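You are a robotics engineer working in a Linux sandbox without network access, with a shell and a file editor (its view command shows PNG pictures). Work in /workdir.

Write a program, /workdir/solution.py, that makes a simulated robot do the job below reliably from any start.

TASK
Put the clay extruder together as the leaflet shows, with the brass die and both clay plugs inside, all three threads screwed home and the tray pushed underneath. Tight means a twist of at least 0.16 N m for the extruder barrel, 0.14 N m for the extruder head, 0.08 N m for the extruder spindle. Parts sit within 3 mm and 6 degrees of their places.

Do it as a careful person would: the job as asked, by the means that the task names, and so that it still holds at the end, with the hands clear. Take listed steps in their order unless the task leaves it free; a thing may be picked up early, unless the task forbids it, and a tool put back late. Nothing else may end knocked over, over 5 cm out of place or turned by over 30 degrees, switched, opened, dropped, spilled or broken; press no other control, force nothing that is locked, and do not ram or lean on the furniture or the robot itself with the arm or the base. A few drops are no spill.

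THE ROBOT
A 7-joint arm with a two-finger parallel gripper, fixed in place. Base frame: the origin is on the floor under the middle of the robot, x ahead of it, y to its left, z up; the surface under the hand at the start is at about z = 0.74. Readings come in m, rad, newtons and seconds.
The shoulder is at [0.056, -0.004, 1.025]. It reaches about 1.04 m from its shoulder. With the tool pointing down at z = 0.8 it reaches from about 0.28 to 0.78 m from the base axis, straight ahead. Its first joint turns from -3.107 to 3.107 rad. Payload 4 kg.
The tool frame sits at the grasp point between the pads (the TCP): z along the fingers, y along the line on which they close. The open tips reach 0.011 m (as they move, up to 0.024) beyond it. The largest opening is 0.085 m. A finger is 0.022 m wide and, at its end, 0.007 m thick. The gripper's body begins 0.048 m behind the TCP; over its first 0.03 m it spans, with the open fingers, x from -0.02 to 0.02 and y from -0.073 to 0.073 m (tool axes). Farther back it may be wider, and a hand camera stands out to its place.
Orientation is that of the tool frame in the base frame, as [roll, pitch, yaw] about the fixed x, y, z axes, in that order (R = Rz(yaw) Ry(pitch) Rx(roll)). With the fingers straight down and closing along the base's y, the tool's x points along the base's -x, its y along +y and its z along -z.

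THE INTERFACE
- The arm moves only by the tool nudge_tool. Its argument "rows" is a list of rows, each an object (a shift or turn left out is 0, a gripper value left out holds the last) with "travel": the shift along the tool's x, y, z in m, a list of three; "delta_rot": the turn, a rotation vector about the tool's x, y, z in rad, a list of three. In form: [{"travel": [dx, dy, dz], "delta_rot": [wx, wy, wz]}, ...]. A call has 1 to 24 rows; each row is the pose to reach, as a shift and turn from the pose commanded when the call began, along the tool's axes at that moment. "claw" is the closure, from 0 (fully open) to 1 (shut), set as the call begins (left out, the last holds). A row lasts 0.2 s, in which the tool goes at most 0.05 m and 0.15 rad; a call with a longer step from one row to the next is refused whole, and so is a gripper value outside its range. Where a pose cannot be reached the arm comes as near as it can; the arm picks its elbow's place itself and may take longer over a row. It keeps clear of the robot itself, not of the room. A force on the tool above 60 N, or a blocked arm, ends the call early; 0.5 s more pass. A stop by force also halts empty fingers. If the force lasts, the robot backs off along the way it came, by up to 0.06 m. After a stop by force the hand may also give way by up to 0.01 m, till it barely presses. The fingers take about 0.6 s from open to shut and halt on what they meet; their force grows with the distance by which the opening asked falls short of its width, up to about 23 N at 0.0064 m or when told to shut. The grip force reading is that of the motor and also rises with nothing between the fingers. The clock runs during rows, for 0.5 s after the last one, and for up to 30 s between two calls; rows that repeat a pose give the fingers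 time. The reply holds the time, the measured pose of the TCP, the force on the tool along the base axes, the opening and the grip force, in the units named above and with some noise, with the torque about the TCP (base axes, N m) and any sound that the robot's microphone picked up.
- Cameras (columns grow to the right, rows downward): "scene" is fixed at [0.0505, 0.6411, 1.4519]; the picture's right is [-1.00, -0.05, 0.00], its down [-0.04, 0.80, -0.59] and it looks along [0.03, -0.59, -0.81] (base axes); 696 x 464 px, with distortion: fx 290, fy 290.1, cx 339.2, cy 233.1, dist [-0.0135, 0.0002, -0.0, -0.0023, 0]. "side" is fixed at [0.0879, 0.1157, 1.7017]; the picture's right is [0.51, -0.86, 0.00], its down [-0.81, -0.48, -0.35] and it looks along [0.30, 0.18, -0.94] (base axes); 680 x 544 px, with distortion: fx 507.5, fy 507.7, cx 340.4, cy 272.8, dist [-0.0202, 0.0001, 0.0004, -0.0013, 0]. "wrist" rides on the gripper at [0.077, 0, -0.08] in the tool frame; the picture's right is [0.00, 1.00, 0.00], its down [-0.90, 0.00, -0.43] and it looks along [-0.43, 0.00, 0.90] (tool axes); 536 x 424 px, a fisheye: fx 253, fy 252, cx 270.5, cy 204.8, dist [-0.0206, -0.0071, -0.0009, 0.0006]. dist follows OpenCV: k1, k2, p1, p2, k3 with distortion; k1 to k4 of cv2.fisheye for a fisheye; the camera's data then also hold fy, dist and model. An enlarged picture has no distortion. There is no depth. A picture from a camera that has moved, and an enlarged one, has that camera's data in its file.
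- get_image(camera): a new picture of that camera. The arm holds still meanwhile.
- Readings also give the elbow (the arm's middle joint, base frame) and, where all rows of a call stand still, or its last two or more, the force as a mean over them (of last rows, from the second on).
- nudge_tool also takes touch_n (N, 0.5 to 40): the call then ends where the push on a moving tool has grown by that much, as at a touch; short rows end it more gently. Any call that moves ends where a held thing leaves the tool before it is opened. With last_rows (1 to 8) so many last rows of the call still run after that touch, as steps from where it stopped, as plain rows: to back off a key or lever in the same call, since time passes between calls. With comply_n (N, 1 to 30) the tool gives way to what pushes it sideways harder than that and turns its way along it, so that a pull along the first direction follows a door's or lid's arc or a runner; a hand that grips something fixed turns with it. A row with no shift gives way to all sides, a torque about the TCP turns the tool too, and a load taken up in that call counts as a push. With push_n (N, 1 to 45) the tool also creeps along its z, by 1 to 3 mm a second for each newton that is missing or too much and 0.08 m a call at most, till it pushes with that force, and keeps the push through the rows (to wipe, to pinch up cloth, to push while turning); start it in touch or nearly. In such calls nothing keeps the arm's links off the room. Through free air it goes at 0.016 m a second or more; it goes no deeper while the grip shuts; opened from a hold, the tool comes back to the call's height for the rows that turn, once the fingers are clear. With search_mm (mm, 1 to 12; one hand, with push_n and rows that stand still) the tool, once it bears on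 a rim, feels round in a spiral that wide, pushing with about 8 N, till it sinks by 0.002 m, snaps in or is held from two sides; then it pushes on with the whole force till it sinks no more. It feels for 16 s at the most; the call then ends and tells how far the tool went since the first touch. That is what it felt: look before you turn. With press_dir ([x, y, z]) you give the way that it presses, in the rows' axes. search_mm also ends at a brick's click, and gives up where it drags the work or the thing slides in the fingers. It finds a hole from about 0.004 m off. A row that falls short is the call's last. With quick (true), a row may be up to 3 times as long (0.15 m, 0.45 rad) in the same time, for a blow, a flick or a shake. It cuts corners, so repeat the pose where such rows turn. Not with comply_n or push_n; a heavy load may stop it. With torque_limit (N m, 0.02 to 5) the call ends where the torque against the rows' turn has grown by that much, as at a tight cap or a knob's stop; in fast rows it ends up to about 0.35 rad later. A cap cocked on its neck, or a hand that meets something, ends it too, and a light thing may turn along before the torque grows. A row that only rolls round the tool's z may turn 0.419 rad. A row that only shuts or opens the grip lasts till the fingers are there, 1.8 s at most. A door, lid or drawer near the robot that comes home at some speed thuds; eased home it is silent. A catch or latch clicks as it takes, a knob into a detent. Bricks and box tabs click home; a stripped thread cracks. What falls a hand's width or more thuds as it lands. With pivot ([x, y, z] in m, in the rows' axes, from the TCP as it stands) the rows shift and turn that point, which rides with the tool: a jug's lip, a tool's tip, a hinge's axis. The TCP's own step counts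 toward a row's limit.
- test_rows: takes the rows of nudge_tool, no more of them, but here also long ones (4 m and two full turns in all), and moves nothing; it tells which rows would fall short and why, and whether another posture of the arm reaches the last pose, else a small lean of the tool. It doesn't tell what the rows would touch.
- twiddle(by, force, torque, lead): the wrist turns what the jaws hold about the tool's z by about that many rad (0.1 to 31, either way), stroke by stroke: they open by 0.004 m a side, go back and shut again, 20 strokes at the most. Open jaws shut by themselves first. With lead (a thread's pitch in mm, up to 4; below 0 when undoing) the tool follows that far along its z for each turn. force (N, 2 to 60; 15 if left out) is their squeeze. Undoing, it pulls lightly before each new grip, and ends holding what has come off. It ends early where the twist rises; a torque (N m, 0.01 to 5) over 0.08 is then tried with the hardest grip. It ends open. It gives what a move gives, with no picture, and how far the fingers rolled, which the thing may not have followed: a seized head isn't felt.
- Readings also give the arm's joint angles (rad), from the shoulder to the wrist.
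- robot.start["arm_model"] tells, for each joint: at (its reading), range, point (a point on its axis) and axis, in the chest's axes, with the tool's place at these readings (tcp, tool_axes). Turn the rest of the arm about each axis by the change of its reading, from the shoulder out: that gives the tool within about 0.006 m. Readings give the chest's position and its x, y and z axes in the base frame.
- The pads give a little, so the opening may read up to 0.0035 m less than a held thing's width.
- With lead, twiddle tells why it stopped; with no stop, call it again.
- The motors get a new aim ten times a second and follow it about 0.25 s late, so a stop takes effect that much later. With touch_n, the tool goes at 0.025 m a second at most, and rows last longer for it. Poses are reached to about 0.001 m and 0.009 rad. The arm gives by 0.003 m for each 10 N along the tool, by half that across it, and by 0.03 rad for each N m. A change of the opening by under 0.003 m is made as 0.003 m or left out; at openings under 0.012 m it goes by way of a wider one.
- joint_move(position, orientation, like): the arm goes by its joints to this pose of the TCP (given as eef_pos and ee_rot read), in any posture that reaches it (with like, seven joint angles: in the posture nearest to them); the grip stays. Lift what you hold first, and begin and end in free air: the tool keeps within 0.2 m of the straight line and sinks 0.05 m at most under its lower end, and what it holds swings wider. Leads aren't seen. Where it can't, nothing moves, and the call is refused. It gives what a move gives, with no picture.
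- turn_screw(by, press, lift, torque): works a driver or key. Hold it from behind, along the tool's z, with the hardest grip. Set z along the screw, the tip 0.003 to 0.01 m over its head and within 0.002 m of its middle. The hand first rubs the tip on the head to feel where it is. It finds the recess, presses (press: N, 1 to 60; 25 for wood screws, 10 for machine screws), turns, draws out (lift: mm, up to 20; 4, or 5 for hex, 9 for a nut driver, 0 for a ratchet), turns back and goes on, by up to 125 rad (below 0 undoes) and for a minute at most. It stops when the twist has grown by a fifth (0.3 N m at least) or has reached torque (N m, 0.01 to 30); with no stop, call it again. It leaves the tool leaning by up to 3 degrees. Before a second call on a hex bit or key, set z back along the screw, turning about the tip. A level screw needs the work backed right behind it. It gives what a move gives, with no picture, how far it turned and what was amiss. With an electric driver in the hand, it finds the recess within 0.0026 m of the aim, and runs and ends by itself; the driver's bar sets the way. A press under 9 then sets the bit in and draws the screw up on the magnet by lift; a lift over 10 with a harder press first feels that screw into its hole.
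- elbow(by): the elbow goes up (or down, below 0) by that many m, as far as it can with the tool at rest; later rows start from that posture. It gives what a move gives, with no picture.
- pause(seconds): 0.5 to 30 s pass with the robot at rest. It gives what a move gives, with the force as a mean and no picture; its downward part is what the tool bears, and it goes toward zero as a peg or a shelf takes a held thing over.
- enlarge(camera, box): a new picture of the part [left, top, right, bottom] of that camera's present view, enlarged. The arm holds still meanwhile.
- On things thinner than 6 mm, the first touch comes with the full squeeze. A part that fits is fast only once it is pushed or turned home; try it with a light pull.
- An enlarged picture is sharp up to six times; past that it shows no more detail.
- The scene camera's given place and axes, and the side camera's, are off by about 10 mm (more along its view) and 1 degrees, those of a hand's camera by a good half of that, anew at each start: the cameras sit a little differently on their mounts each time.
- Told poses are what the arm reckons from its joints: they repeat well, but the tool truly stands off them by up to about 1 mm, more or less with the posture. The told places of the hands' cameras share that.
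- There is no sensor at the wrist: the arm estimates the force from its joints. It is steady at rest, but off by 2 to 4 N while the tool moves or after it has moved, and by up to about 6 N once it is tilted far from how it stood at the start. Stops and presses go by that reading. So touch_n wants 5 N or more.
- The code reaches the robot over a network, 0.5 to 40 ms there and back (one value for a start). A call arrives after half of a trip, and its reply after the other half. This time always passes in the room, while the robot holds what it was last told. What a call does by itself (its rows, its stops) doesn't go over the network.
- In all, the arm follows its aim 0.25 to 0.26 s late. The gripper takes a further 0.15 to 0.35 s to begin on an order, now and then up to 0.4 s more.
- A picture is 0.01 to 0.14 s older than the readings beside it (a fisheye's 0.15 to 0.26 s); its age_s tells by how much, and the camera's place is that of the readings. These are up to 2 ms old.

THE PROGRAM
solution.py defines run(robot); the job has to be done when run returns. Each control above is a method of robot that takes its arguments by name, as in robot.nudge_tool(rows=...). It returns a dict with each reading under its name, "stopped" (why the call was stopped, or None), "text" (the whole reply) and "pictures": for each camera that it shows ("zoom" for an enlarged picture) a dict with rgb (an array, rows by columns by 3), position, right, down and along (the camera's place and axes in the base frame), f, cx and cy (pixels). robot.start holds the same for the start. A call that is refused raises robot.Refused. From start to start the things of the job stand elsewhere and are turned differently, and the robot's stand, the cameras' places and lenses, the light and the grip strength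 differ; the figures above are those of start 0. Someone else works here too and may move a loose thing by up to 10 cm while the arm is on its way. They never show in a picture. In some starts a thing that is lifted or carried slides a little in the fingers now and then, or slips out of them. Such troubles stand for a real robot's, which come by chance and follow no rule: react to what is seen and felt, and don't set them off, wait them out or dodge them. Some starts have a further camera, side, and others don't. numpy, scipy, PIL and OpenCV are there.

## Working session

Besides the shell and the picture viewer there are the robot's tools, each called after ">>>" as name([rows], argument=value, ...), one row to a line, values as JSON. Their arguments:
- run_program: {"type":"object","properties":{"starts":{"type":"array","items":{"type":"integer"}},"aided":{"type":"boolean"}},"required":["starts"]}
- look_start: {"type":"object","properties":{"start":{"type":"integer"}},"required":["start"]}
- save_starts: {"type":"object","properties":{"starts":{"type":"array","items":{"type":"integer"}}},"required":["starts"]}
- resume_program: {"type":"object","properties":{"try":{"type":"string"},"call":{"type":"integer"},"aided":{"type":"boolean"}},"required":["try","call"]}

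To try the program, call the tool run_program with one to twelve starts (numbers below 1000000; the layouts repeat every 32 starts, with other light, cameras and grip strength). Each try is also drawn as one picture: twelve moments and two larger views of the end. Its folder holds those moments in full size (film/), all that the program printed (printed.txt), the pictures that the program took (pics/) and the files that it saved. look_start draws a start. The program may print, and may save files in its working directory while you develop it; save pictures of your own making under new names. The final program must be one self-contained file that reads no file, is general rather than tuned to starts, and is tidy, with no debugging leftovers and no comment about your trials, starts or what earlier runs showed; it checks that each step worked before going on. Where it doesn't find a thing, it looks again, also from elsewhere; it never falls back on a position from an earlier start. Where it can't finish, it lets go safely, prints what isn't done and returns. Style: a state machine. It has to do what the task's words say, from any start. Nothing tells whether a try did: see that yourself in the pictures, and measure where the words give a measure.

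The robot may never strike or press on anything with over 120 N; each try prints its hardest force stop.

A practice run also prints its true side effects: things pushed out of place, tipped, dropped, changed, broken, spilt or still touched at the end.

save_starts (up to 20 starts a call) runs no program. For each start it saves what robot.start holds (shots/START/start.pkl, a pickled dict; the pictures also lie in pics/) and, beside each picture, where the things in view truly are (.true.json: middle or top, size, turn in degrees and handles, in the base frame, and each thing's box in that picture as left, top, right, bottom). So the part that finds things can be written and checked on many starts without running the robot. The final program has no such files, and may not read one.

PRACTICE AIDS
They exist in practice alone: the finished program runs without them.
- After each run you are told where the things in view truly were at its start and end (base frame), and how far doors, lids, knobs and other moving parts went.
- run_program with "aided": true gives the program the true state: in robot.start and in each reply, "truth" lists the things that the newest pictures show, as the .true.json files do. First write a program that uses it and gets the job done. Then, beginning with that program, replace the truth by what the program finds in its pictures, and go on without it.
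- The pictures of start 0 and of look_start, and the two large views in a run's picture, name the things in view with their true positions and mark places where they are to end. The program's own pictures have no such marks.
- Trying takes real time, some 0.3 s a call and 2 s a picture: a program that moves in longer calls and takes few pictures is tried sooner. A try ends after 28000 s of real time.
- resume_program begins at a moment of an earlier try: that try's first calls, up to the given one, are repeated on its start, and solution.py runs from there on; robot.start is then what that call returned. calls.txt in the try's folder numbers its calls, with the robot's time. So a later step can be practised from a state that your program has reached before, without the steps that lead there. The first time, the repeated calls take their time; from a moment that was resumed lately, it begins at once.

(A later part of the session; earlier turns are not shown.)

>>> run_program(starts=[341,353,354,355,356,357,358,359,360,361,362,363])

```text
start 341: the program ran to its end; ended at 235 s after 172 calls; force stops 0; side effects: none; picture: runs/023_start341/film.png
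truly, at the start (base frame, m): clay extruder stand middle [0.585, 0.491, 0.772], turned -48.0 degrees; brass twig die middle [0.283, 0.484, 0.75], turned -40.0 degrees; grey clay plug middle [0.412, 0.453, 0.751], turned 82.0 degrees; grey clay plug middle [0.345, 0.64, 0.763], turned 136.0 degrees; extruder piston middle [0.432, 0.34, 0.752], turned 96.0 degrees; yellow catch tray middle [0.8, 0.242, 0.762], turned -49.0 degrees; extruder barrel middle [0.691, 0.186, 0.777], turned -62.0 degrees; extruder head middle [0.622, 0.279, 0.765], turned 57.0 degrees; extruder spindle middle [0.685, 0.314, 0.785], turned -49.0 degrees
truly, at the end (base frame, m): clay extruder stand middle [0.585, 0.491, 0.772], turned -48.0 degrees; brass twig die middle [0.283, 0.484, 0.75], turned -40.0 degrees; grey clay plug middle [0.412, 0.453, 0.751], turned 82.0 degrees; grey clay plug middle [0.345, 0.64, 0.763], turned 136.0 degrees; extruder piston middle [0.432, 0.34, 0.752], turned 96.0 degrees; yellow catch tray middle [0.8, 0.242, 0.762], turned -49.0 degrees; extruder barrel middle [0.691, 0.186, 0.777], turned -62.0 degrees; extruder head middle [0.622, 0.279, 0.765], turned 57.0 degrees; extruder spindle middle [0.685, 0.314, 0.785], turned -49.0 degrees
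draw_stand: no clear way for the arm
survey: no clear way for the arm
survey: no clear way for the arm
survey: no clear way for the arm
survey: no clear way for the arm
survey: no clear way for the arm
survey: no clear way for the arm
survey: no clear way for the arm
survey: no clear way for the arm
survey: no clear way for the arm
survey: no clear way for the arm
finish: no clear way for the arm
Not done: die, barrel, plug, plug, piston, head, spindle, tray

start 353: the program ran to its end; ended at 669 s after 263 calls; force stops 0; side effects: none; picture: runs/023_start353/film.png
truly, at the start (base frame, m): clay extruder stand middle [0.57, 0.32, 0.772], turned -40.0 degrees; brass twig die middle [0.458, 0.401, 0.75], turned 82.0 degrees; grey clay plug middle [0.453, 0.574, 0.763], turned -109.0 degrees; grey clay plug middle [0.335, 0.494, 0.763], turned 133.0 degrees; extruder piston middle [0.431, 0.246, 0.752], turned -127.0 degrees; yellow catch tray middle [0.797, 0.101, 0.762], turned -50.0 degrees; extruder barrel middle [0.5, 0.181, 0.766], turned -68.0 degrees; extruder head middle [0.664, 0.046, 0.765], turned -14.0 degrees; extruder spindle middle [0.683, 0.174, 0.785], turned -50.0 degrees
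truly, at the end (base frame, m): clay extruder stand middle [0.57, 0.32, 0.772], turned -40.0 degrees; brass twig die middle [0.571, 0.321, 0.807], turned -14.0 degrees; grey clay plug middle [0.571, 0.321, 0.848], turned -131.0 degrees; grey clay plug middle [0.57, 0.321, 0.825], turned 117.0 degrees; extruder piston middle [0.57, 0.32, 0.872], turned -126.0 degrees; yellow catch tray middle [0.555, 0.303, 0.761], turned -40.0 degrees; extruder barrel middle [0.57, 0.32, 0.838], turned -96.0 degrees; extruder head middle [0.57, 0.32, 0.885], turned 59.0 degrees; extruder spindle middle [0.57, 0.32, 0.918], turned 15.0 degrees; red star die middle [0.328, 0.37, 0.759], turned -47.0 degrees; die ware board middle [0.35, 0.507, 0.746], turned -47.0 degrees; extruder ware board middle [0.728, 0.121, 0.761], turned -50.0 degrees
The extruder is assembled.

start 354: the program ran to its end; ended at 739 s after 306 calls; force stops 0; side effects: none; picture: runs/023_start354/film.png
truly, at the start (base frame, m): clay extruder stand middle [0.538, 0.42, 0.772], turned -42.0 degrees; brass twig die middle [0.344, 0.396, 0.747], turned -160.0 degrees; grey clay plug middle [0.485, 0.547, 0.751], turned 55.0 degrees; grey clay plug middle [0.3, 0.619, 0.763], turned 135.0 degrees; extruder piston middle [0.15, 0.54, 0.752], turned 171.0 degrees; yellow catch tray middle [0.774, 0.209, 0.762], turned -46.0 degrees; extruder barrel middle [0.649, 0.096, 0.777], turned 117.0 degrees; extruder head middle [0.429, 0.264, 0.753], turned 43.0 degrees; extruder spindle middle [0.656, 0.276, 0.785], turned -46.0 degrees; extruder ware board middle [0.704, 0.225, 0.761], turned -46.0 degrees
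truly, at the end (base frame, m): clay extruder stand middle [0.537, 0.42, 0.772], turned -42.0 degrees; brass twig die middle [0.538, 0.421, 0.807], turned -171.0 degrees; grey clay plug middle [0.538, 0.42, 0.848], turned -7.0 degrees; grey clay plug middle [0.537, 0.419, 0.825], turned 111.0 degrees; extruder piston middle [0.537, 0.421, 0.872], turned 145.0 degrees; yellow catch tray middle [0.521, 0.404, 0.761], turned -42.0 degrees; extruder barrel middle [0.537, 0.42, 0.838], turned 155.0 degrees; extruder head middle [0.537, 0.42, 0.885], turned 102.0 degrees; extruder spindle middle [0.537, 0.42, 0.918], turned -28.0 degrees; red star die middle [0.297, 0.496, 0.759], turned -45.0 degrees
The extruder is assembled.

start 355: the program ran to its end; ended at 772 s after 327 calls; force stops 0; side effects: none; picture: runs/023_start355/film.png
truly, at the start (base frame, m): clay extruder stand middle [0.449, 0.373, 0.772], turned -54.0 degrees; brass twig die middle [0.231, 0.632, 0.759], turned 100.0 degrees; grey clay plug middle [0.416, 0.588, 0.763], turned 45.0 degrees; grey clay plug middle [0.231, 0.544, 0.763], turned 137.0 degrees; extruder piston middle [0.346, 0.31, 0.752], turned 135.0 degrees; yellow catch tray middle [0.698, 0.137, 0.762], turned -48.0 degrees; extruder barrel middle [0.54, 0.302, 0.766], turned 127.0 degrees; extruder head middle [0.401, 0.235, 0.753], turned 44.0 degrees; extruder spindle middle [0.581, 0.207, 0.785], turned -48.0 degrees; extruder ware board middle [0.628, 0.155, 0.761], turned -48.0 degrees; red star die middle [0.232, 0.42, 0.759], turned -43.0 degrees
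truly, at the end (base frame, m): clay extruder stand middle [0.448, 0.373, 0.772], turned -54.0 degrees; brass twig die middle [0.449, 0.372, 0.807], turned 64.0 degrees; grey clay plug middle [0.45, 0.373, 0.848], turned -5.0 degrees; grey clay plug middle [0.447, 0.372, 0.825], turned 94.0 degrees; extruder piston middle [0.449, 0.373, 0.872], turned 110.0 degrees; yellow catch tray middle [0.43, 0.358, 0.761], turned 126.0 degrees; extruder barrel middle [0.448, 0.373, 0.838], turned 119.0 degrees; extruder head middle [0.448, 0.373, 0.885], turned 58.0 degrees; extruder spindle middle [0.448, 0.373, 0.918], turned 22.0 degrees; red star die middle [0.232, 0.42, 0.759], turned -43.0 degrees; die ware board middle [0.244, 0.558, 0.746], turned -43.0 degrees; extruder ware board middle [0.628, 0.155, 0.761], turned -48.0 degrees
fetch: the fingers did not close on the die as they should
The extruder is assembled.

start 356: the program ran to its end; ended at 883 s after 375 calls; force stops 0; side effects: none; picture: runs/023_start356/film.png
truly, at the start (base frame, m): clay extruder stand middle [0.478, 0.485, 0.772], turned -76.0 degrees; brass twig die middle [0.338, 0.56, 0.759], turned 179.0 degrees; grey clay plug middle [0.361, 0.339, 0.751], turned 81.0 degrees; grey clay plug middle [0.27, 0.638, 0.763], turned 133.0 degrees; extruder piston middle [0.155, 0.514, 0.752], turned -43.0 degrees; yellow catch tray middle [0.739, 0.244, 0.762], turned -45.0 degrees; extruder barrel middle [0.594, 0.485, 0.766], turned -45.0 degrees; extruder head middle [0.647, 0.103, 0.765], turned -44.0 degrees; extruder spindle middle [0.619, 0.308, 0.785], turned -45.0 degrees; red star die middle [0.262, 0.514, 0.759], turned -47.0 degrees; die ware board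 middle [0.285, 0.651, 0.746], turned -47.0 degrees; blue ribbon die middle [0.147, 0.639, 0.759], turned -47.0 degrees
truly, at the end (base frame, m): clay extruder stand middle [0.477, 0.484, 0.772], turned -76.0 degrees; brass twig die middle [0.477, 0.484, 0.807], turned 173.0 degrees; grey clay plug middle [0.477, 0.485, 0.848], turned 91.0 degrees; grey clay plug middle [0.478, 0.484, 0.825], turned 115.0 degrees; extruder piston middle [0.477, 0.484, 0.872], turned -73.0 degrees; yellow catch tray middle [0.456, 0.477, 0.761], turned 104.0 degrees; extruder barrel middle [0.477, 0.484, 0.838], turned 92.0 degrees; extruder head middle [0.477, 0.484, 0.885], turned 116.0 degrees; extruder spindle middle [0.477, 0.484, 0.918], turned -14.0 degrees; red star die middle [0.262, 0.514, 0.759], turned -47.0 degrees
fetch: the fingers did not close on the die as they should
The extruder is assembled.

start 357: the program ran to its end; ended at 772 s after 323 calls; force stops 0; side effects: none; picture: runs/023_start357/film.png
truly, at the start (base frame, m): clay extruder stand middle [0.476, 0.366, 0.772], turned -42.0 degrees; brass twig die middle [0.159, 0.595, 0.759], turned 109.0 degrees; grey clay plug middle [0.288, 0.598, 0.763], turned 169.0 degrees; grey clay plug middle [0.232, 0.531, 0.763], turned 136.0 degrees; extruder piston middle [0.19, 0.46, 0.764], turned -98.0 degrees; yellow catch tray middle [0.704, 0.138, 0.762], turned -45.0 degrees; extruder barrel middle [0.522, 0.157, 0.777], turned -14.0 degrees; extruder head middle [0.608, 0.4, 0.753], turned -61.0 degrees; extruder spindle middle [0.583, 0.202, 0.785], turned -45.0 degrees; extruder ware board middle [0.633, 0.152, 0.761], turned -45.0 degrees
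truly, at the end (base frame, m): clay extruder stand middle [0.476, 0.366, 0.772], turned -42.0 degrees; brass twig die middle [0.476, 0.366, 0.807], turned 82.0 degrees; grey clay plug middle [0.475, 0.365, 0.848], turned 145.0 degrees; grey clay plug middle [0.475, 0.365, 0.825], turned 92.0 degrees; extruder piston middle [0.476, 0.365, 0.872], turned -150.0 degrees; yellow catch tray middle [0.46, 0.35, 0.761], turned 138.0 degrees; extruder barrel middle [0.476, 0.366, 0.838], turned 138.0 degrees; extruder head middle [0.476, 0.366, 0.885], turned -178.0 degrees; extruder spindle middle [0.476, 0.366, 0.918], turned 20.0 degrees; red star die middle [0.23, 0.408, 0.759], turned -44.0 degrees; extruder ware board middle [0.633, 0.152, 0.761], turned -45.0 degrees; die ware board middle [0.246, 0.546, 0.746], turned -44.0 degrees
fetch: the fingers met something on their way to the head
The extruder is assembled.

start 358: the program ran to its end; ended at 694 s after 288 calls; force stops 0; side effects: none; picture: runs/023_start358/film.png
truly, at the start (base frame, m): clay extruder stand middle [0.493, 0.42, 0.772], turned -40.0 degrees; brass twig die middle [0.326, 0.649, 0.759], turned 168.0 degrees; grey clay plug middle [0.387, 0.591, 0.763], turned -5.0 degrees; grey clay plug middle [0.277, 0.568, 0.763], turned 131.0 degrees; extruder piston middle [0.417, 0.335, 0.752], turned 177.0 degrees; yellow catch tray middle [0.73, 0.164, 0.762], turned -45.0 degrees; extruder barrel middle [0.582, 0.353, 0.766], turned 134.0 degrees; extruder head middle [0.778, 0.266, 0.765], turned -58.0 degrees; extruder spindle middle [0.61, 0.227, 0.785], turned -45.0 degrees; blue ribbon die middle [0.154, 0.573, 0.759], turned -49.0 degrees; red star die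 middle [0.265, 0.445, 0.759], turned -49.0 degrees; die ware board middle [0.293, 0.582, 0.746], turned -49.0 degrees
truly, at the end (base frame, m): clay extruder stand middle [0.493, 0.42, 0.772], turned -40.0 degrees; brass twig die middle [0.492, 0.42, 0.807], turned 145.0 degrees; grey clay plug middle [0.493, 0.42, 0.848], turned -13.0 degrees; grey clay plug middle [0.492, 0.419, 0.825], turned 113.0 degrees; extruder piston middle [0.493, 0.421, 0.872], turned -142.0 degrees; yellow catch tray middle [0.478, 0.403, 0.761], turned -40.0 degrees; extruder barrel middle [0.493, 0.42, 0.838], turned 101.0 degrees; extruder head middle [0.493, 0.42, 0.885], turned 13.0 degrees; extruder spindle middle [0.493, 0.42, 0.918], turned 20.0 degrees; red star die middle [0.265, 0.445, 0.759], turned -49.0 degrees; die ware board middle [0.293, 0.582, 0.746], turned -49.0 degrees; extruder ware board middle [0.66, 0.177, 0.761], turned -45.0 degrees
The extruder is assembled.

start 359: the program ran to its end; ended at 835 s after 358 calls; force stops 0; side effects: none; picture: runs/023_start359/film.png
truly, at the start (base frame, m): clay extruder stand middle [0.439, 0.376, 0.772], turned -49.0 degrees; brass twig die middle [0.323, 0.575, 0.759], turned -172.0 degrees; grey clay plug middle [0.48, 0.511, 0.751], turned 161.0 degrees; grey clay plug middle [0.226, 0.54, 0.763], turned 131.0 degrees; extruder piston middle [0.338, 0.301, 0.752], turned 169.0 degrees; yellow catch tray middle [0.704, 0.133, 0.762], turned -48.0 degrees; extruder barrel middle [0.727, 0.298, 0.773], turned 42.0 degrees; extruder head middle [0.493, 0.22, 0.762], turned 8.0 degrees; extruder spindle middle [0.588, 0.203, 0.785], turned -48.0 degrees; extruder ware board middle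 [0.635, 0.151, 0.761], turned -48.0 degrees
truly, at the end (base frame, m): clay extruder stand middle [0.439, 0.376, 0.772], turned -49.0 degrees; brass twig die middle [0.439, 0.375, 0.807], turned 165.0 degrees; grey clay plug middle [0.439, 0.377, 0.848], turned 171.0 degrees; grey clay plug middle [0.439, 0.376, 0.825], turned 109.0 degrees; extruder piston middle [0.439, 0.376, 0.872], turned 137.0 degrees; yellow catch tray middle [0.423, 0.361, 0.761], turned 132.0 degrees; extruder barrel middle [0.439, 0.376, 0.838], turned -55.0 degrees; extruder head middle [0.439, 0.376, 0.885], turned -14.0 degrees; extruder spindle middle [0.439, 0.376, 0.918], turned 28.0 degrees; red star die middle [0.213, 0.417, 0.759], turned -49.0 degrees; die ware board middle [0.241, 0.553, 0.746], turned -49.0 degrees
fetch: lifting the die was stopped: stopped in row 5: the held thing left the tool; the commanded pose is now the measured one
The extruder is assembled.

start 360: the program ran to its end; ended at 809 s after 322 calls; force stops 0; side effects: none; picture: runs/023_start360/film.png
truly, at the start (base frame, m): clay extruder stand middle [0.372, 0.426, 0.772], turned -65.0 degrees; brass twig die middle [0.322, 0.57, 0.759], turned -84.0 degrees; grey clay plug middle [0.134, 0.503, 0.763], turned -126.0 degrees; grey clay plug middle [0.123, 0.57, 0.763], turned 129.0 degrees; extruder piston middle [0.251, 0.618, 0.764], turned -108.0 degrees; yellow catch tray middle [0.587, 0.163, 0.762], turned -45.0 degrees; extruder barrel middle [0.463, 0.043, 0.777], turned 169.0 degrees; extruder head middle [0.283, 0.18, 0.753], turned 3.0 degrees; extruder spindle middle [0.467, 0.226, 0.785], turned -45.0 degrees; red star die middle [0.106, 0.447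, 0.759], turned -51.0 degrees; blue ribbon die middle [0.0, 0.58, 0.759], turned -51.0 degrees; die ware board middle [0.139, 0.582, 0.746], turned -51.0 degrees
truly, at the end (base frame, m): clay extruder stand middle [0.364, 0.419, 0.772], turned -71.0 degrees; brass twig die middle [0.364, 0.419, 0.807], turned -97.0 degrees; grey clay plug middle [0.363, 0.418, 0.848], turned -141.0 degrees; grey clay plug middle [0.363, 0.419, 0.825], turned 76.0 degrees; extruder piston middle [0.364, 0.42, 0.872], turned -138.0 degrees; yellow catch tray middle [0.343, 0.411, 0.761], turned -71.0 degrees; extruder barrel middle [0.364, 0.419, 0.838], turned -71.0 degrees; extruder head middle [0.364, 0.419, 0.885], turned 110.0 degrees; extruder spindle middle [0.364, 0.419, 0.918], turned 33.0 degrees; red star die middle [0.106, 0.447, 0.759], turned -51.0 degrees; die ware board middle [0.139, 0.582, 0.746], turned -51.0 degrees; extruder ware board middle [0.516, 0.177, 0.761], turned -45.0 degrees; extruder leaflet middle [0.545, 0.615, 0.873], turned -42.0 degrees
insert: the spindle did not go in
insert: the spindle did not go in
The extruder is assembled.

start 361: the program ran to its end; ended at 1632 s after 796 calls; force stops 0; side effects: none; picture: runs/023_start361/film.png
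truly, at the start (base frame, m): clay extruder stand middle [0.499, 0.412, 0.772], turned -42.0 degrees; brass twig die middle [0.321, 0.494, 0.759], turned 95.0 degrees; grey clay plug middle [0.588, 0.469, 0.751], turned 54.0 degrees; grey clay plug middle [0.256, 0.577, 0.763], turned 126.0 degrees; extruder piston middle [0.224, 0.629, 0.764], turned 39.0 degrees; yellow catch tray middle [0.73, 0.172, 0.762], turned -51.0 degrees; extruder barrel middle [0.815, 0.134, 0.773], turned -57.0 degrees; extruder head middle [0.446, 0.285, 0.753], turned 113.0 degrees; extruder spindle middle [0.618, 0.248, 0.785], turned -51.0 degrees; red star die middle [0.233, 0.455, 0.759], turned -54.0 degrees; die ware board middle [0.272, 0.589, 0.746], turned -54.0 degrees
truly, at the end (base frame, m): clay extruder stand middle [0.499, 0.411, 0.772], turned -41.0 degrees; brass twig die middle [0.499, 0.411, 0.807], turned 85.0 degrees; grey clay plug middle [0.5, 0.411, 0.848], turned 65.0 degrees; grey clay plug middle [0.501, 0.411, 0.825], turned 71.0 degrees; extruder piston middle [0.499, 0.411, 0.872], turned 11.0 degrees; yellow catch tray middle [0.485, 0.394, 0.761], turned 138.0 degrees; extruder barrel middle [0.499, 0.411, 0.838], turned -70.0 degrees; extruder head middle [0.499, 0.411, 0.885], turned -172.0 degrees; extruder spindle middle [0.499, 0.411, 0.918], turned 33.0 degrees; red star die middle [0.233, 0.455, 0.759], turned -54.0 degrees; extruder ware board middle [0.662, 0.193, 0.761], turned -51.0 degrees
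fetch: the fingers did not close on the die as they should
fetch: the barrel is not to be seen
fetch: the barrel is not to be seen
fetch: the barrel is not to be seen
fetch: the barrel is not to be seen
fetch: the barrel is not to be seen
The extruder is assembled.

start 362: the program ran to its end; ended at 747 s after 305 calls; force stops 0; side effects: none; picture: runs/023_start362/film.png
truly, at the start (base frame, m): clay extruder stand middle [0.463, 0.451, 0.772], turned -32.0 degrees; brass twig die middle [0.281, 0.437, 0.747], turned -165.0 degrees; grey clay plug middle [0.327, 0.325, 0.751], turned 27.0 degrees; grey clay plug middle [0.231, 0.614, 0.763], turned 138.0 degrees; extruder piston middle [0.279, 0.656, 0.764], turned 102.0 degrees; yellow catch tray middle [0.704, 0.209, 0.762], turned -45.0 degrees; extruder barrel middle [0.635, 0.106, 0.777], turned 93.0 degrees; extruder head middle [0.676, 0.33, 0.765], turned 160.0 degrees; extruder spindle middle [0.583, 0.272, 0.785], turned -45.0 degrees; red star die middle [0.234, 0.49, 0.759], turned -42.0 degrees; extruder ware board middle [0.633, 0.223, 0.761], turned -45.0 degrees
truly, at the end (base frame, m): clay extruder stand middle [0.462, 0.451, 0.772], turned -32.0 degrees; grey clay plug middle [0.463, 0.452, 0.848], turned 42.0 degrees; grey clay plug middle [0.462, 0.452, 0.825], turned 101.0 degrees; extruder piston middle [0.462, 0.45, 0.872], turned 69.0 degrees; yellow catch tray middle [0.451, 0.432, 0.761], turned 148.0 degrees; extruder barrel middle [0.462, 0.451, 0.838], turned -78.0 degrees; extruder head middle [0.462, 0.451, 0.885], turned -74.0 degrees; extruder spindle middle [0.462, 0.451, 0.918], turned 28.0 degrees; red star die middle [0.234, 0.49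, 0.759], turned -42.0 degrees; extruder ware board middle [0.633, 0.223, 0.761], turned -45.0 degrees
fetch: the fingers did not close on the plug as they should
The extruder is assembled.

start 363: the program ran to its end; ended at 788 s after 317 calls; force stops 0; side effects: none; picture: runs/023_start363/film.png
truly, at the start (base frame, m): clay extruder stand middle [0.502, 0.327, 0.772], turned -63.0 degrees; brass twig die middle [0.333, 0.193, 0.747], turned 27.0 degrees; grey clay plug middle [0.375, 0.454, 0.763], turned -170.0 degrees; grey clay plug middle [0.265, 0.52, 0.763], turned 119.0 degrees; extruder piston middle [0.362, 0.257, 0.752], turned 106.0 degrees; yellow catch tray middle [0.738, 0.099, 0.762], turned -42.0 degrees; extruder barrel middle [0.584, -0.01, 0.777], turned -11.0 degrees; extruder head middle [0.493, 0.111, 0.765], turned -69.0 degrees; extruder spindle middle [0.615, 0.157, 0.785], turned -42.0 degrees; extruder ware board middle [0.667, 0.11, 0.761], turned -42.0 degrees
truly, at the end (base frame, m): clay extruder stand middle [0.502, 0.327, 0.772], turned -63.0 degrees; brass twig die middle [0.502, 0.327, 0.807], turned 39.0 degrees; grey clay plug middle [0.501, 0.328, 0.848], turned 175.0 degrees; grey clay plug middle [0.501, 0.326, 0.825], turned 85.0 degrees; extruder piston middle [0.502, 0.327, 0.872], turned 103.0 degrees; yellow catch tray middle [0.482, 0.317, 0.761], turned 117.0 degrees; extruder barrel middle [0.502, 0.327, 0.838], turned -79.0 degrees; extruder head middle [0.502, 0.327, 0.885], turned -13.0 degrees; extruder spindle middle [0.502, 0.327, 0.918], turned 73.0 degrees; red star die middle [0.227, 0.402, 0.759], turned -61.0 degrees; die ware board middle [0.283, 0.53, 0.746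], turned -61.0 degrees; extruder ware board middle [0.667, 0.11, 0.761], turned -42.0 degrees
fetch: the fingers did not close on the head as they should
The extruder is assembled.
```

```bash
cd /workdir; cat ev.sh; grep -n "" runs/023_start341/log.txt | sed -n '1,400p' | grep -A40 "== FETCH" | cut -c1-260 | head -70
```

```text
#!/bin/bash
# ev.sh run [from-regex] [lines]: events only
f=$(ls -d runs/$1*)/log.txt
sed -n "/${2:-.}/,\$p" $f | grep -v '^CKPT' | awk '/^#/{n=$1; if($0~/twidd/){sub(/ \[.* q \[/," q [");sub(/mean force: \[[^]]*\]/,"");print} else if($0~/heard/){print n,"heard",$NF}; next} /^==/{print $0,n;next} {print}' | grep -v '^eef_pos\|^ee_rot\|^ft_force\|^mean force\|^moment\|^width\|^gripper_f\|^joint\|^elbow\|^chest\|^stopped in' | sed 's/np.float64//g; s/array//g; s/  */ /g; s/\([0-9]\.[0-9][0-9][0-9]\)[0-9]*/\1/g' | cut -c1-190 | head -${3:-70}
149:== FETCH die
150:CKPT FETCH_die 116
151:== DRAW_STAND die
152:#117 157.9/334 nudge 2 {'claw': 0.297} [470.  395.2 947.5] F [-0.3, -1.3, 0.8] M [0.14, 0.1, 0.11] w60.0 g0 q [ 3.06 -0.94  1.66  1.76  1.29  1.08 -0.06] mean force: [-0.23, -1.48, 0.6]
153:#118 158.7/335 nudge 9  [471.9 395.7 947.6] F [0.4, -1.5, 0.8] M [-0.04, 0.1, 0.24] w60.0 g0 q [ 3.06 -0.95  1.64  1.76  1.3   1.09 -0.07] out of reach, approached as far as the arm can: row 1 (row 1: joint 1 at its end (1 is at the shoulder); short by 0.0
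154:#119 159.5/336 elbow 0 {'by': 0.3} [471.8 395.2 947.4] F [0.3, -1.7, 0.9] M [0.07, 0.12, 0.23] w60.0 g0 q [ 3.06 -0.95  1.64  1.76  1.3   1.09 -0.07] out of reach, approached as far as the arm can: row 1
155:#120 160.2/337 nudge 24 {'touch_n': 7.0} [473.5 396.2 946.6] F [0.3, -1.9, 1.0] M [0.08, 0.14, 0.14] w60.0 g0 q [ 3.06 -0.95  1.65  1.75  1.3   1.09 -0.08] out of reach, approached as far as the arm can: row 1 (row 1: joint 1 at its end (1 is at the should
156:#121 160.9/338 nudge 16 {'touch_n': 7.0} [473.4 396.1 946.5] F [0.1, -1.6, 2.1] M [-0.15, 0.16, 0.14] w60.5 g0 q [ 3.06 -0.97  1.63  1.75  1.31  1.11 -0.08] out of reach, approached as far as the arm can: row 1 (row 1: joint 1 at its end (1 is at the shoul
157:#122 162.6/339 nudge 2 {'claw': 1.0} [473.4 396.2 946.4] F [0.1, -1.8, 1.9] M [-0.12, 0.14, 0.14] w0.0 g29 q [ 3.06 -0.97  1.63  1.75  1.31  1.11 -0.08] mean force: [0.04, -1.49, 1.94]
158:#123 164.2/341 nudge 2 {'claw': 0.297} [473.4 396.1 946.4] F [0.1, -1.6, 1.7] M [-0.13, 0.15, 0.15] w60.0 g0 q [ 3.06 -0.97  1.63  1.75  1.31  1.11 -0.08] mean force: [0.03, -1.51, 1.89]
159:#124 167.9/344 nudge 16  [ 432.2  223.2 1068.3] F [1.1, -0.9, 0.3] M [0.03, 0.07, 0.25] w60.0 g0 q [ 2.45 -1.12  0.95  1.93  1.07  1.34  1.05] 
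160:#125 168.8/346 nudge 2  [ 424.7  204.5 1097.5] F [1.2, -0.3, 0.2] M [-0.15, 0.31, 0.06] w60.0 g0 q [ 2.4  -1.09  0.88  1.88  1.    1.4   1.09] 
161:#126 174.2/350 nudge 24  [ 430.8  302.  1092.1] F [-0.7, -1.6, 0.9] M [0.27, -0.17, 0.23] w60.0 g0 q [ 2.89 -0.45  1.7   1.59  0.7   1.28  0.34] 
162:#127 175.7/352 elbow 0 {'by': 0.3} [ 431.2  302.  1091.4] F [-2.1, -1.7, 0.4] M [0.22, -0.26, 0.12] w60.0 g0 q [ 3.05 -0.27  2.09  1.59  0.44  1.15  0.57] out of reach, approached as far as the arm can: row 1
163:#128 pic 39 DRAW_STAND die {'camera': 'wrist', 'box': [242, 0, 358, 116]}
164:refind stand 0.68 189 [-1.7073  0.7595  0.9927]
165:== FETCH die
166:CKPT FETCH_die 128
167:== DRAW_STAND die
168:#129 177.4/355 nudge 2 {'claw': 0.297} [ 431.3  302.  1091.3] F [-2.2, -1.6, 0.4] M [0.21, -0.27, 0.11] w60.0 g0 q [ 3.05 -0.27  2.09  1.59  0.44  1.15  0.57] mean force: [-2.02, -1.65, 0.35]
169:#130 178.8/357 nudge 10  [ 461.   339.7 1068.8] F [1.1, -1.2, 0.8] M [-0.13, 0.14, 0.05] w60.0 g0 q [ 3.06 -0.72  1.6   1.48  0.97  1.45  0.04] out of reach, approached as far as the arm can: row 2 (row 2: joint 1 at its end (1 is at the shoulder); short b
170:#131 179.7/358 elbow 0 {'by': 0.3} [ 460.6  339.5 1068.9] F [1.5, -1.3, 0.8] M [0.08, 0.22, 0.02] w60.0 g0 q [ 3.06 -0.69  1.64  1.48  0.94  1.42  0.06] out of reach, approached as far as the arm can: row 1
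171:#132 180.4/359 nudge 24 {'touch_n': 7.0} [ 463.   339.6 1067.8] F [0.8, -1.9, 0.3] M [0.05, 0.24, 0.27] w60.0 g0 q [ 3.06 -0.7   1.64  1.48  0.94  1.42  0.05] out of reach, approached as far as the arm can: row 1 (row 1: joint 1 at its end (1 is at the sho
172:#133 181.3/360 nudge 24 {'touch_n': 7.0} [ 465.2  340.8 1064.5] F [0.9, -1.6, -0.7] M [0.15, 0.11, 0.15] w60.0 g0 q [ 3.06 -0.78  1.54  1.49  1.04  1.48 -0.02] out of reach, approached as far as the arm can: row 2 (row 2: joint 1 at its end (1 is at the sh
173:#134 182.8/361 nudge 17 {'touch_n': 7.0} [ 468.   343.6 1057.1] F [0.4, -3.0, 0.8] M [0.17, 0.18, 0.49] w60.0 g0 q [ 3.06 -0.77  1.57  1.5   1.03  1.45 -0.04] out of reach, approached as far as the arm can: row 3 (row 3: joint 1 at its end (1 is at the sho
174:#135 184.3/362 nudge 2 {'claw': 1.0} [ 467.9  344.1 1057.3] F [0.3, -3.5, 0.4] M [0.31, 0.19, 0.36] w0.0 g30 q [ 3.06 -0.77  1.57  1.5   1.03  1.44 -0.04] mean force: [0.25, -3.47, 0.35]
175:#136 185.8/363 nudge 2 {'claw': 0.297} [ 467.9  344.1 1057.3] F [0.1, -3.3, 0.2] M [0.28, 0.16, 0.34] w59.5 g0 q [ 3.06 -0.77  1.57  1.5   1.03  1.44 -0.04] mean force: [0.23, -3.52, 0.25]
176:#137 190.9/368 nudge 23  [ 398.2  167.6 1319.7] F [1.1, -1.6, 1.5] M [0.08, 0.3, 0.18] w59.5 g0 q [ 2.32 -0.45  0.96  1.12  0.7   1.86  1.09] 
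177:#138 192.0/370 nudge 3  [ 386.   160.4 1351.7] F [1.0, -2.5, 1.6] M [0.26, 0.19, 0.19] w59.5 g0 q [ 2.29 -0.37  1.    0.99  0.63  1.92  1.18] 
178:#139 194.3/372 nudge 22  [ 383.5  116.  1420.3] F [-1.4, -1.9, -0.4] M [-0.02, -0.18, 0.17] w59.5 g0 q [ 2.19 -0.13  1.65  0.61  0.1   2.05  1.85] out of reach, approached as far as the arm can: row 3 (row 3: joint 6 at its end (1 is at the shoulder); shor
179:#140 195.1/373 elbow 0 {'by': 0.3} [ 383.6  115.9 1420.1] F [-1.1, -2.1, -0.4] M [-0.01, -0.16, 0.18] w59.5 g0 q [ 2.19 -0.13  1.65  0.61  0.11  2.05  1.85] out of reach, approached as far as the arm can: row 1
180:#141 pic 40 DRAW_STAND die {'camera': 'wrist', 'box': [252, 18, 332, 98]}
181:refind stand 0.65 172 [-1.7315 -2.3408 -0.1072]
182:== FETCH die
183:CKPT FETCH_die 141
184:== DRAW_STAND die
185:#142 196.8/376 nudge 2 {'claw': 0.297} [ 383.6  115.9 1420.1] F [-1.1, -1.9, -0.3] M [-0.03, -0.16, 0.16] w59.5 g0 q [ 2.19 -0.13  1.65  0.61  0.11  2.05  1.85] mean force: [-1.21, -1.96, -0.28]
186:SETBACK no clear way for the arm
187:== RECOVER die
188:CKPT RECOVER_die 142
189:#143 198.9/378 pause 0 {'seconds': 1.5} [ 383.6  115.9 1420.1] F [-1.2, -1.8, -0.3] M [-0.05, -0.15, 0.17] w59.5 g0 q [ 2.19 -0.13  1.65  0.61  0.11  2.05  1.85] mean force: [-1.2, -1.96, -0.27]
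190:#144 199.7/378 elbow 0 {'by': 0.3} [ 383.6  115.9 1420.1] F [-1.3, -1.9, -0.4] M [-0.02, -0.19, 0.17] w59.5 g0 q [ 2.19 -0.13  1.65  0.61  0.11  2.05  1.85] out of reach, approached as far as the arm can: row 1
191:== SURVEY die
192:#145 201.2/380 nudge 2 {'claw': 0.0} [ 383.6  115.9 1420.1] F [-1.2, -2.1, -0.2] M [-0.01, -0.16, 0.18] w85.1 g0 q [ 2.19 -0.13  1.65  0.61  0.11  2.05  1.85] mean force: [-1.25, -1.99, -0.25]
193:SETBACK no clear way for the arm
194:== RECOVER die
195:CKPT RECOVER_die 145
196:#146 203.3/383 pause 0 {'seconds': 1.5} [ 383.6  115.9 1420.1] F [-1.2, -1.9, -0.3] M [-0.03, -0.16, 0.17] w85.1 g0 q [ 2.19 -0.13  1.65  0.61  0.11  2.05  1.85] mean force: [-1.23, -2.02, -0.26]
197:#147 204.1/384 elbow 0 {'by': 0.3} [ 383.6  115.9 1420.1] F [-1.3, -2.2, -0.4] M [0.0, -0.17, 0.18] w85.1 g0 q [ 2.19 -0.13  1.65  0.61  0.11  2.05  1.85] out of reach, approached as far as the arm can: row 1
198:== SURVEY die
199:#148 205.0/385 nudge 2 {'claw': 0.0} [ 383.6  115.9 1420.1] F [-1.2, -2.1, -0.5] M [0.0, -0.16, 0.19] w85.1 g0 q [ 2.19 -0.13  1.65  0.61  0.11  2.05  1.85] mean force: [-1.23, -1.99, -0.29]
200:SETBACK no clear way for the arm
201:== RECOVER die
202:CKPT RECOVER_die 148
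203:#149 207.1/386 pause 0 {'seconds': 1.5} [ 383.6  115.9 1420.1] F [-1.1, -1.9, -0.4] M [-0.03, -0.14, 0.18] w85.1 g0 q [ 2.19 -0.13  1.65  0.61  0.11  2.05  1.85] mean force: [-1.21, -1.99, -0.29]
204:#150 207.9/388 elbow 0 {'by': 0.3} [ 383.6  115.9 1420.1] F [-1.2, -2.0, -0.1] M [-0.03, -0.15, 0.18] w85.1 g0 q [ 2.19 -0.13  1.65  0.61  0.11  2.05  1.85] out of reach, approached as far as the arm can: row 1
205:== SURVEY die
206:#151 208.8/388 nudge 2 {'claw': 0.0} [ 383.7  115.9 1420.1] F [-1.2, -2.0, -0.4] M [-0.02, -0.15, 0.17] w85.1 g0 q [ 2.19 -0.13  1.65  0.61  0.11  2.05  1.85] mean force: [-1.22, -1.99, -0.32]
207:SETBACK no clear way for the arm
208:== RECOVER die
209:CKPT RECOVER_die 151
210:#152 210.8/390 pause 0 {'seconds': 1.5} [ 383.6  115.9 1420.1] F [-1.1, -2.0, -0.4] M [-0.02, -0.15, 0.17] w85.1 g0 q [ 2.19 -0.13  1.65  0.61  0.11  2.05  1.85] mean force: [-1.19, -2.0, -0.34]
211:#153 211.7/391 elbow 0 {'by': 0.3} [ 383.6  115.9 1420.1] F [-1.1, -2.3, -0.4] M [0.01, -0.14, 0.18] w85.1 g0 q [ 2.19 -0.13  1.65  0.61  0.11  2.05  1.85] out of reach, approached as far as the arm can: row 1
212:== SURVEY die
213:#154 212.6/392 nudge 2 {'claw': 0.0} [ 383.6  115.9 1420.1] F [-1.3, -2.0, -0.4] M [-0.03, -0.17, 0.17] w85.1 g0 q [ 2.19 -0.13  1.65  0.61  0.11  2.05  1.85] mean force: [-1.22, -1.99, -0.34]
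214:SETBACK no clear way for the arm
215:== RECOVER die
216:CKPT RECOVER_die 154
217:#155 214.6/394 pause 0 {'seconds': 1.5} [ 383.6  115.9 1420.1] F [-1.3, -1.8, -0.2] M [-0.05, -0.16, 0.16] w85.1 g0 q [ 2.19 -0.13  1.65  0.61  0.11  2.05  1.85] mean force: [-1.22, -1.99, -0.36]
218:#156 215.4/395 elbow 0 {'by': 0.3} [ 383.6  115.9 1420.1] F [-1.4, -1.9, -0.2] M [-0.05, -0.18, 0.16] w85.1 g0 q [ 2.19 -0.13  1.65  0.61  0.11  2.05  1.85] out of reach, approached as far as the arm can: row 1
```

```bash
cd /workdir; grep -E "identify|^==|survey|SETBACK" runs/023_start361/log.txt | grep -E "grey|==|SETBACK" | cut -c1-220 | head -60
```

```text
== SURVEY die
identify grey [0.2553 0.5816] [('barrel', np.float64(0.09), -54), ('spindle', np.float64(0.16), -29), ('plug', np.float64(0.62), 39)] T 0 [0.2558 0.577  0.7636]
identify grey [0.6202 0.2668] [('barrel', np.float64(0.29), -28), ('spindle', np.float64(0.52), 35), ('plug', np.float64(0.19), -14)] T 0 [0.6177 0.2463 0.7851]
identify grey [0.5895 0.4722] [('barrel', np.float64(0.35), -42), ('spindle', np.float64(0.14), -34), ('plug', np.float64(0.59), 38)] T 0 [0.5879 0.4696 0.7512]
identify grey [0.8346 0.13  ] [('barrel', np.float64(0.4), 14), ('spindle', np.float64(0.24), -14), ('plug', np.float64(0.27), -5)] T 83 [0.8147 0.1341 0.7722]
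identify grey [0.8148 0.1654] [('barrel', np.float64(0.18), -35), ('spindle', np.float64(0.26), -15), ('plug', np.float64(0.31), -7)] T 57 [0.7946 0.1582 0.7722]
identify grey [0.855 0.099] [('barrel', np.float64(0.18), -46), ('spindle', np.float64(0.21), -25), ('plug', np.float64(0.43), 14)] T 95 [0.8412 0.1018 0.7583]
identify grey [0.8222 0.1386] [('barrel', np.float64(0.29), -20), ('spindle', np.float64(0.23), -19), ('plug', np.float64(0.38), 6)] T 64 [0.8093 0.1418 0.7718]
identify grey [0.8231 0.1364] [('barrel', np.float64(0.42), 14), ('spindle', np.float64(0.28), -8), ('plug', np.float64(0.25), -7)] T 83 [0.8159 0.1335 0.7749]
identify grey [0.6218 0.2537] [('barrel', np.float64(0.26), -35), ('spindle', np.float64(0.5), 34), ('plug', np.float64(0.18), -18)] T 1 [0.618  0.2467 0.7841]
identify grey [0.2592 0.5801] [('barrel', np.float64(0.13), -57), ('spindle', np.float64(0.14), -35), ('plug', np.float64(0.69), 40)] T 0 [0.2558 0.5779 0.7645]
identify grey [0.5922 0.4707] [('barrel', np.float64(0.35), -33), ('spindle', np.float64(0.11), -43), ('plug', np.float64(0.63), 44)] T 0 [0.5883 0.4685 0.7514]
identify grey [0.833  0.1245] [('barrel', np.float64(0.39), 8), ('spindle', np.float64(0.26), -12), ('plug', np.float64(0.3), 1)] T 83 [0.8166 0.1323 0.7717]
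identify grey [0.8131 0.16  ] [('barrel', np.float64(0.17), -36), ('spindle', np.float64(0.26), -15), ('plug', np.float64(0.3), -8)] T 60 [0.7945 0.1594 0.7711]
identify grey [0.8525 0.0922] [('barrel', np.float64(0.16), -47), ('spindle', np.float64(0.26), -19), ('plug', np.float64(0.35), 1)] T 78 [0.8451 0.1018 0.7592]
identify grey [0.5429 0.7552] [('barrel', np.float64(0.21), -37), ('spindle', np.float64(0.39), -22), ('plug', np.float64(0.3), -12)] T 89 [0.5473 0.7612 0.7572]
== FETCH die
SETBACK the fingers did not close on the die as they should
== RECOVER die
== SURVEY die
identify grey [0.2517 0.5824] [('barrel', np.float64(0.1), -52), ('spindle', np.float64(0.12), -35), ('plug', np.float64(0.63), 38)] T 0 [0.2557 0.577  0.7637]
identify grey [0.6319 0.2376] [('barrel', np.float64(0.23), -31), ('spindle', np.float64(0.53), 38), ('plug', np.float64(0.19), -15)] T 0 [0.618  0.2461 0.7851]
identify grey [0.5903 0.4726] [('barrel', np.float64(0.34), -36), ('spindle', np.float64(0.11), -42), ('plug', np.float64(0.59), 37)] T 0 [0.5877 0.4679 0.7512]
identify grey [0.8267 0.1338] [('barrel', np.float64(0.39), 10), ('spindle', np.float64(0.26), -10), ('plug', np.float64(0.25), -8)] T 83 [0.8148 0.1338 0.7724]
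identify grey [0.8092 0.1683] [('barrel', np.float64(0.2), -37), ('spindle', np.float64(0.26), -14), ('plug', np.float64(0.3), -7)] T 61 [0.7946 0.1571 0.7719]
identify grey [0.8376 0.118 ] [('barrel', np.float64(0.41), 13), ('spindle', np.float64(0.25), -14), ('plug', np.float64(0.27), -9)] T 94 [0.8138 0.1303 0.7786]
identify grey [0.8142 0.1544] [('barrel', np.float64(0.23), -27), ('spindle', np.float64(0.21), -22), ('plug', np.float64(0.29), -9)] T 59 [0.7947 0.1579 0.7723]
identify grey [0.8383 0.1184] [('barrel', np.float64(0.4), 12), ('spindle', np.float64(0.26), -13), ('plug', np.float64(0.3), -1)] T 94 [0.8137 0.131  0.7781]
identify grey [0.8158 0.156 ] [('barrel', np.float64(0.21), -35), ('spindle', np.float64(0.24), -21), ('plug', np.float64(0.29), -9)] T 61 [0.7952 0.1564 0.7718]
identify grey [0.858  0.0841] [('barrel', np.float64(0.16), -45), ('spindle', np.float64(0.2), -26), ('plug', np.float64(0.33), 1)] T 59 [0.8442 0.0976 0.759 ]
identify grey [0.8589 0.0845] [('barrel', np.float64(0.19), -47), ('spindle', np.float64(0.15), -33), ('plug', np.float64(0.29), -3)] T 59 [0.8465 0.0998 0.7603]
identify grey [0.8434 0.1065] [('barrel', np.float64(0.2), -44), ('spindle', np.float64(0.23), -16), ('plug', np.float64(0.42), 16)] T 90 [0.8376 0.1032 0.7598]
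identify grey [0.2547 0.5801] [('barrel', np.float64(0.11), -63), ('spindle', np.float64(0.13), -33), ('plug', np.float64(0.62), 38)] T 0 [0.256  0.578  0.7641]
identify grey [0.6185 0.2674] [('barrel', np.float64(0.29), -30), ('spindle', np.float64(0.51), 31), ('plug', np.float64(0.19), -15)] T 0 [0.6178 0.2449 0.7854]
identify grey [0.5898 0.4724] [('barrel', np.float64(0.35), -41), ('spindle', np.float64(0.12), -41), ('plug', np.float64(0.62), 43)] T 0 [0.5872 0.4701 0.7514]
identify grey [0.8316 0.1298] [('barrel', np.float64(0.4), 15), ('spindle', np.float64(0.26), -12), ('plug', np.float64(0.24), -10)] T 83 [0.8149 0.1344 0.7721]
identify grey [0.813 0.165] [('barrel', np.float64(0.22), -33), ('spindle', np.float64(0.25), -20), ('plug', np.float64(0.3), -5)] T 59 [0.7957 0.158  0.7718]
identify grey [0.8232 0.1467] [('barrel', np.float64(0.19), -33), ('spindle', np.float64(0.25), -13), ('plug', np.float64(0.31), -5)] T 60 [0.7953 0.157  0.7715]
identify grey [0.8241 0.1382] [('barrel', np.float64(0.3), -21), ('spindle', np.float64(0.24), -22), ('plug', np.float64(0.34), 2)] T 63 [0.81   0.1413 0.7716]
identify grey [0.8493 0.1009] [('barrel', np.float64(0.18), -50), ('spindle', np.float64(0.28), -8), ('plug', np.float64(0.42), 18)] T 90 [0.8375 0.1015 0.7597]
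== FETCH die
== INSERT die
== CHECK die
== FETCH barrel
SETBACK the barrel is not to be seen
== RECOVER barrel
== SURVEY barrel
identify grey [0.6231 0.2535] [('barrel', np.float64(0.26), -32), ('spindle', np.float64(0.49), 35), ('plug', np.float64(0.19), -18)] T 0 [0.6177 0.2474 0.7847]
identify grey [0.2587 0.579 ] [('barrel', np.float64(0.1), -58), ('spindle', np.float64(0.1), -35), ('plug', np.float64(0.7), 44)] T 0 [0.2553 0.578  0.7639]
identify grey [0.5902 0.471 ] [('barrel', np.float64(0.34), -40), ('spindle', np.float64(0.1), -44), ('plug', np.float64(0.63), 45)] T 0 [0.5887 0.4693 0.7516]
identify grey [0.8338 0.1246] [('barrel', np.float64(0.4), 13), ('spindle', np.float64(0.25), -14), ('plug', np.float64(0.31), 1)] T 83 [0.8149 0.1347 0.7718]
identify grey [0.8124 0.1606] [('barrel', np.float64(0.2), -32), ('spindle', np.float64(0.25), -19), ('plug', np.float64(0.3), 0)] T 92 [0.7928 0.1669 0.7678]
identify grey [0.8554 0.0927] [('barrel', np.float64(0.18), -44), ('spindle', np.float64(0.25), -25), ('plug', np.float64(0.32), 0)] T 77 [0.848  0.1034 0.7591]
identify grey [0.5429 0.7549] [('barrel', np.float64(0.21), -36), ('spindle', np.float64(0.41), -20), ('plug', np.float64(0.3), -11)] T 88 [0.5469 0.762  0.757 ]
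identify grey [0.2508 0.5824] [('barrel', np.float64(0.1), -52), ('spindle', np.float64(0.12), -34), ('plug', np.float64(0.64), 41)] T 0 [0.2548 0.5754 0.7634]
identify grey [0.6316 0.2387] [('barrel', np.float64(0.22), -32), ('spindle', np.float64(0.53), 38), ('plug', np.float64(0.17), -13)] T 1 [0.6169 0.2478 0.7855]
identify grey [0.5892 0.4737] [('barrel', np.float64(0.35), -36), ('spindle', np.float64(0.11), -40), ('plug', np.float64(0.58), 37)] T 0 [0.5886 0.4684 0.7517]
identify grey [0.8302 0.1344] [('barrel', np.float64(0.4), 11), ('spindle', np.float64(0.24), -18), ('plug', np.float64(0.29), -5)] T 94 [0.813  0.1327 0.7779]
identify grey [0.8126 0.1687] [('barrel', np.float64(0.22), -35), ('spindle', np.float64(0.23), -24), ('plug', np.float64(0.31), -1)] T 78 [0.7945 0.1568 0.7707]
identify grey [0.8364 0.1187] [('barrel', np.float64(0.39), 9), ('spindle', np.float64(0.26), -15), ('plug', np.float64(0.28), -3)] T 94 [0.8129 0.1327 0.7773]
```

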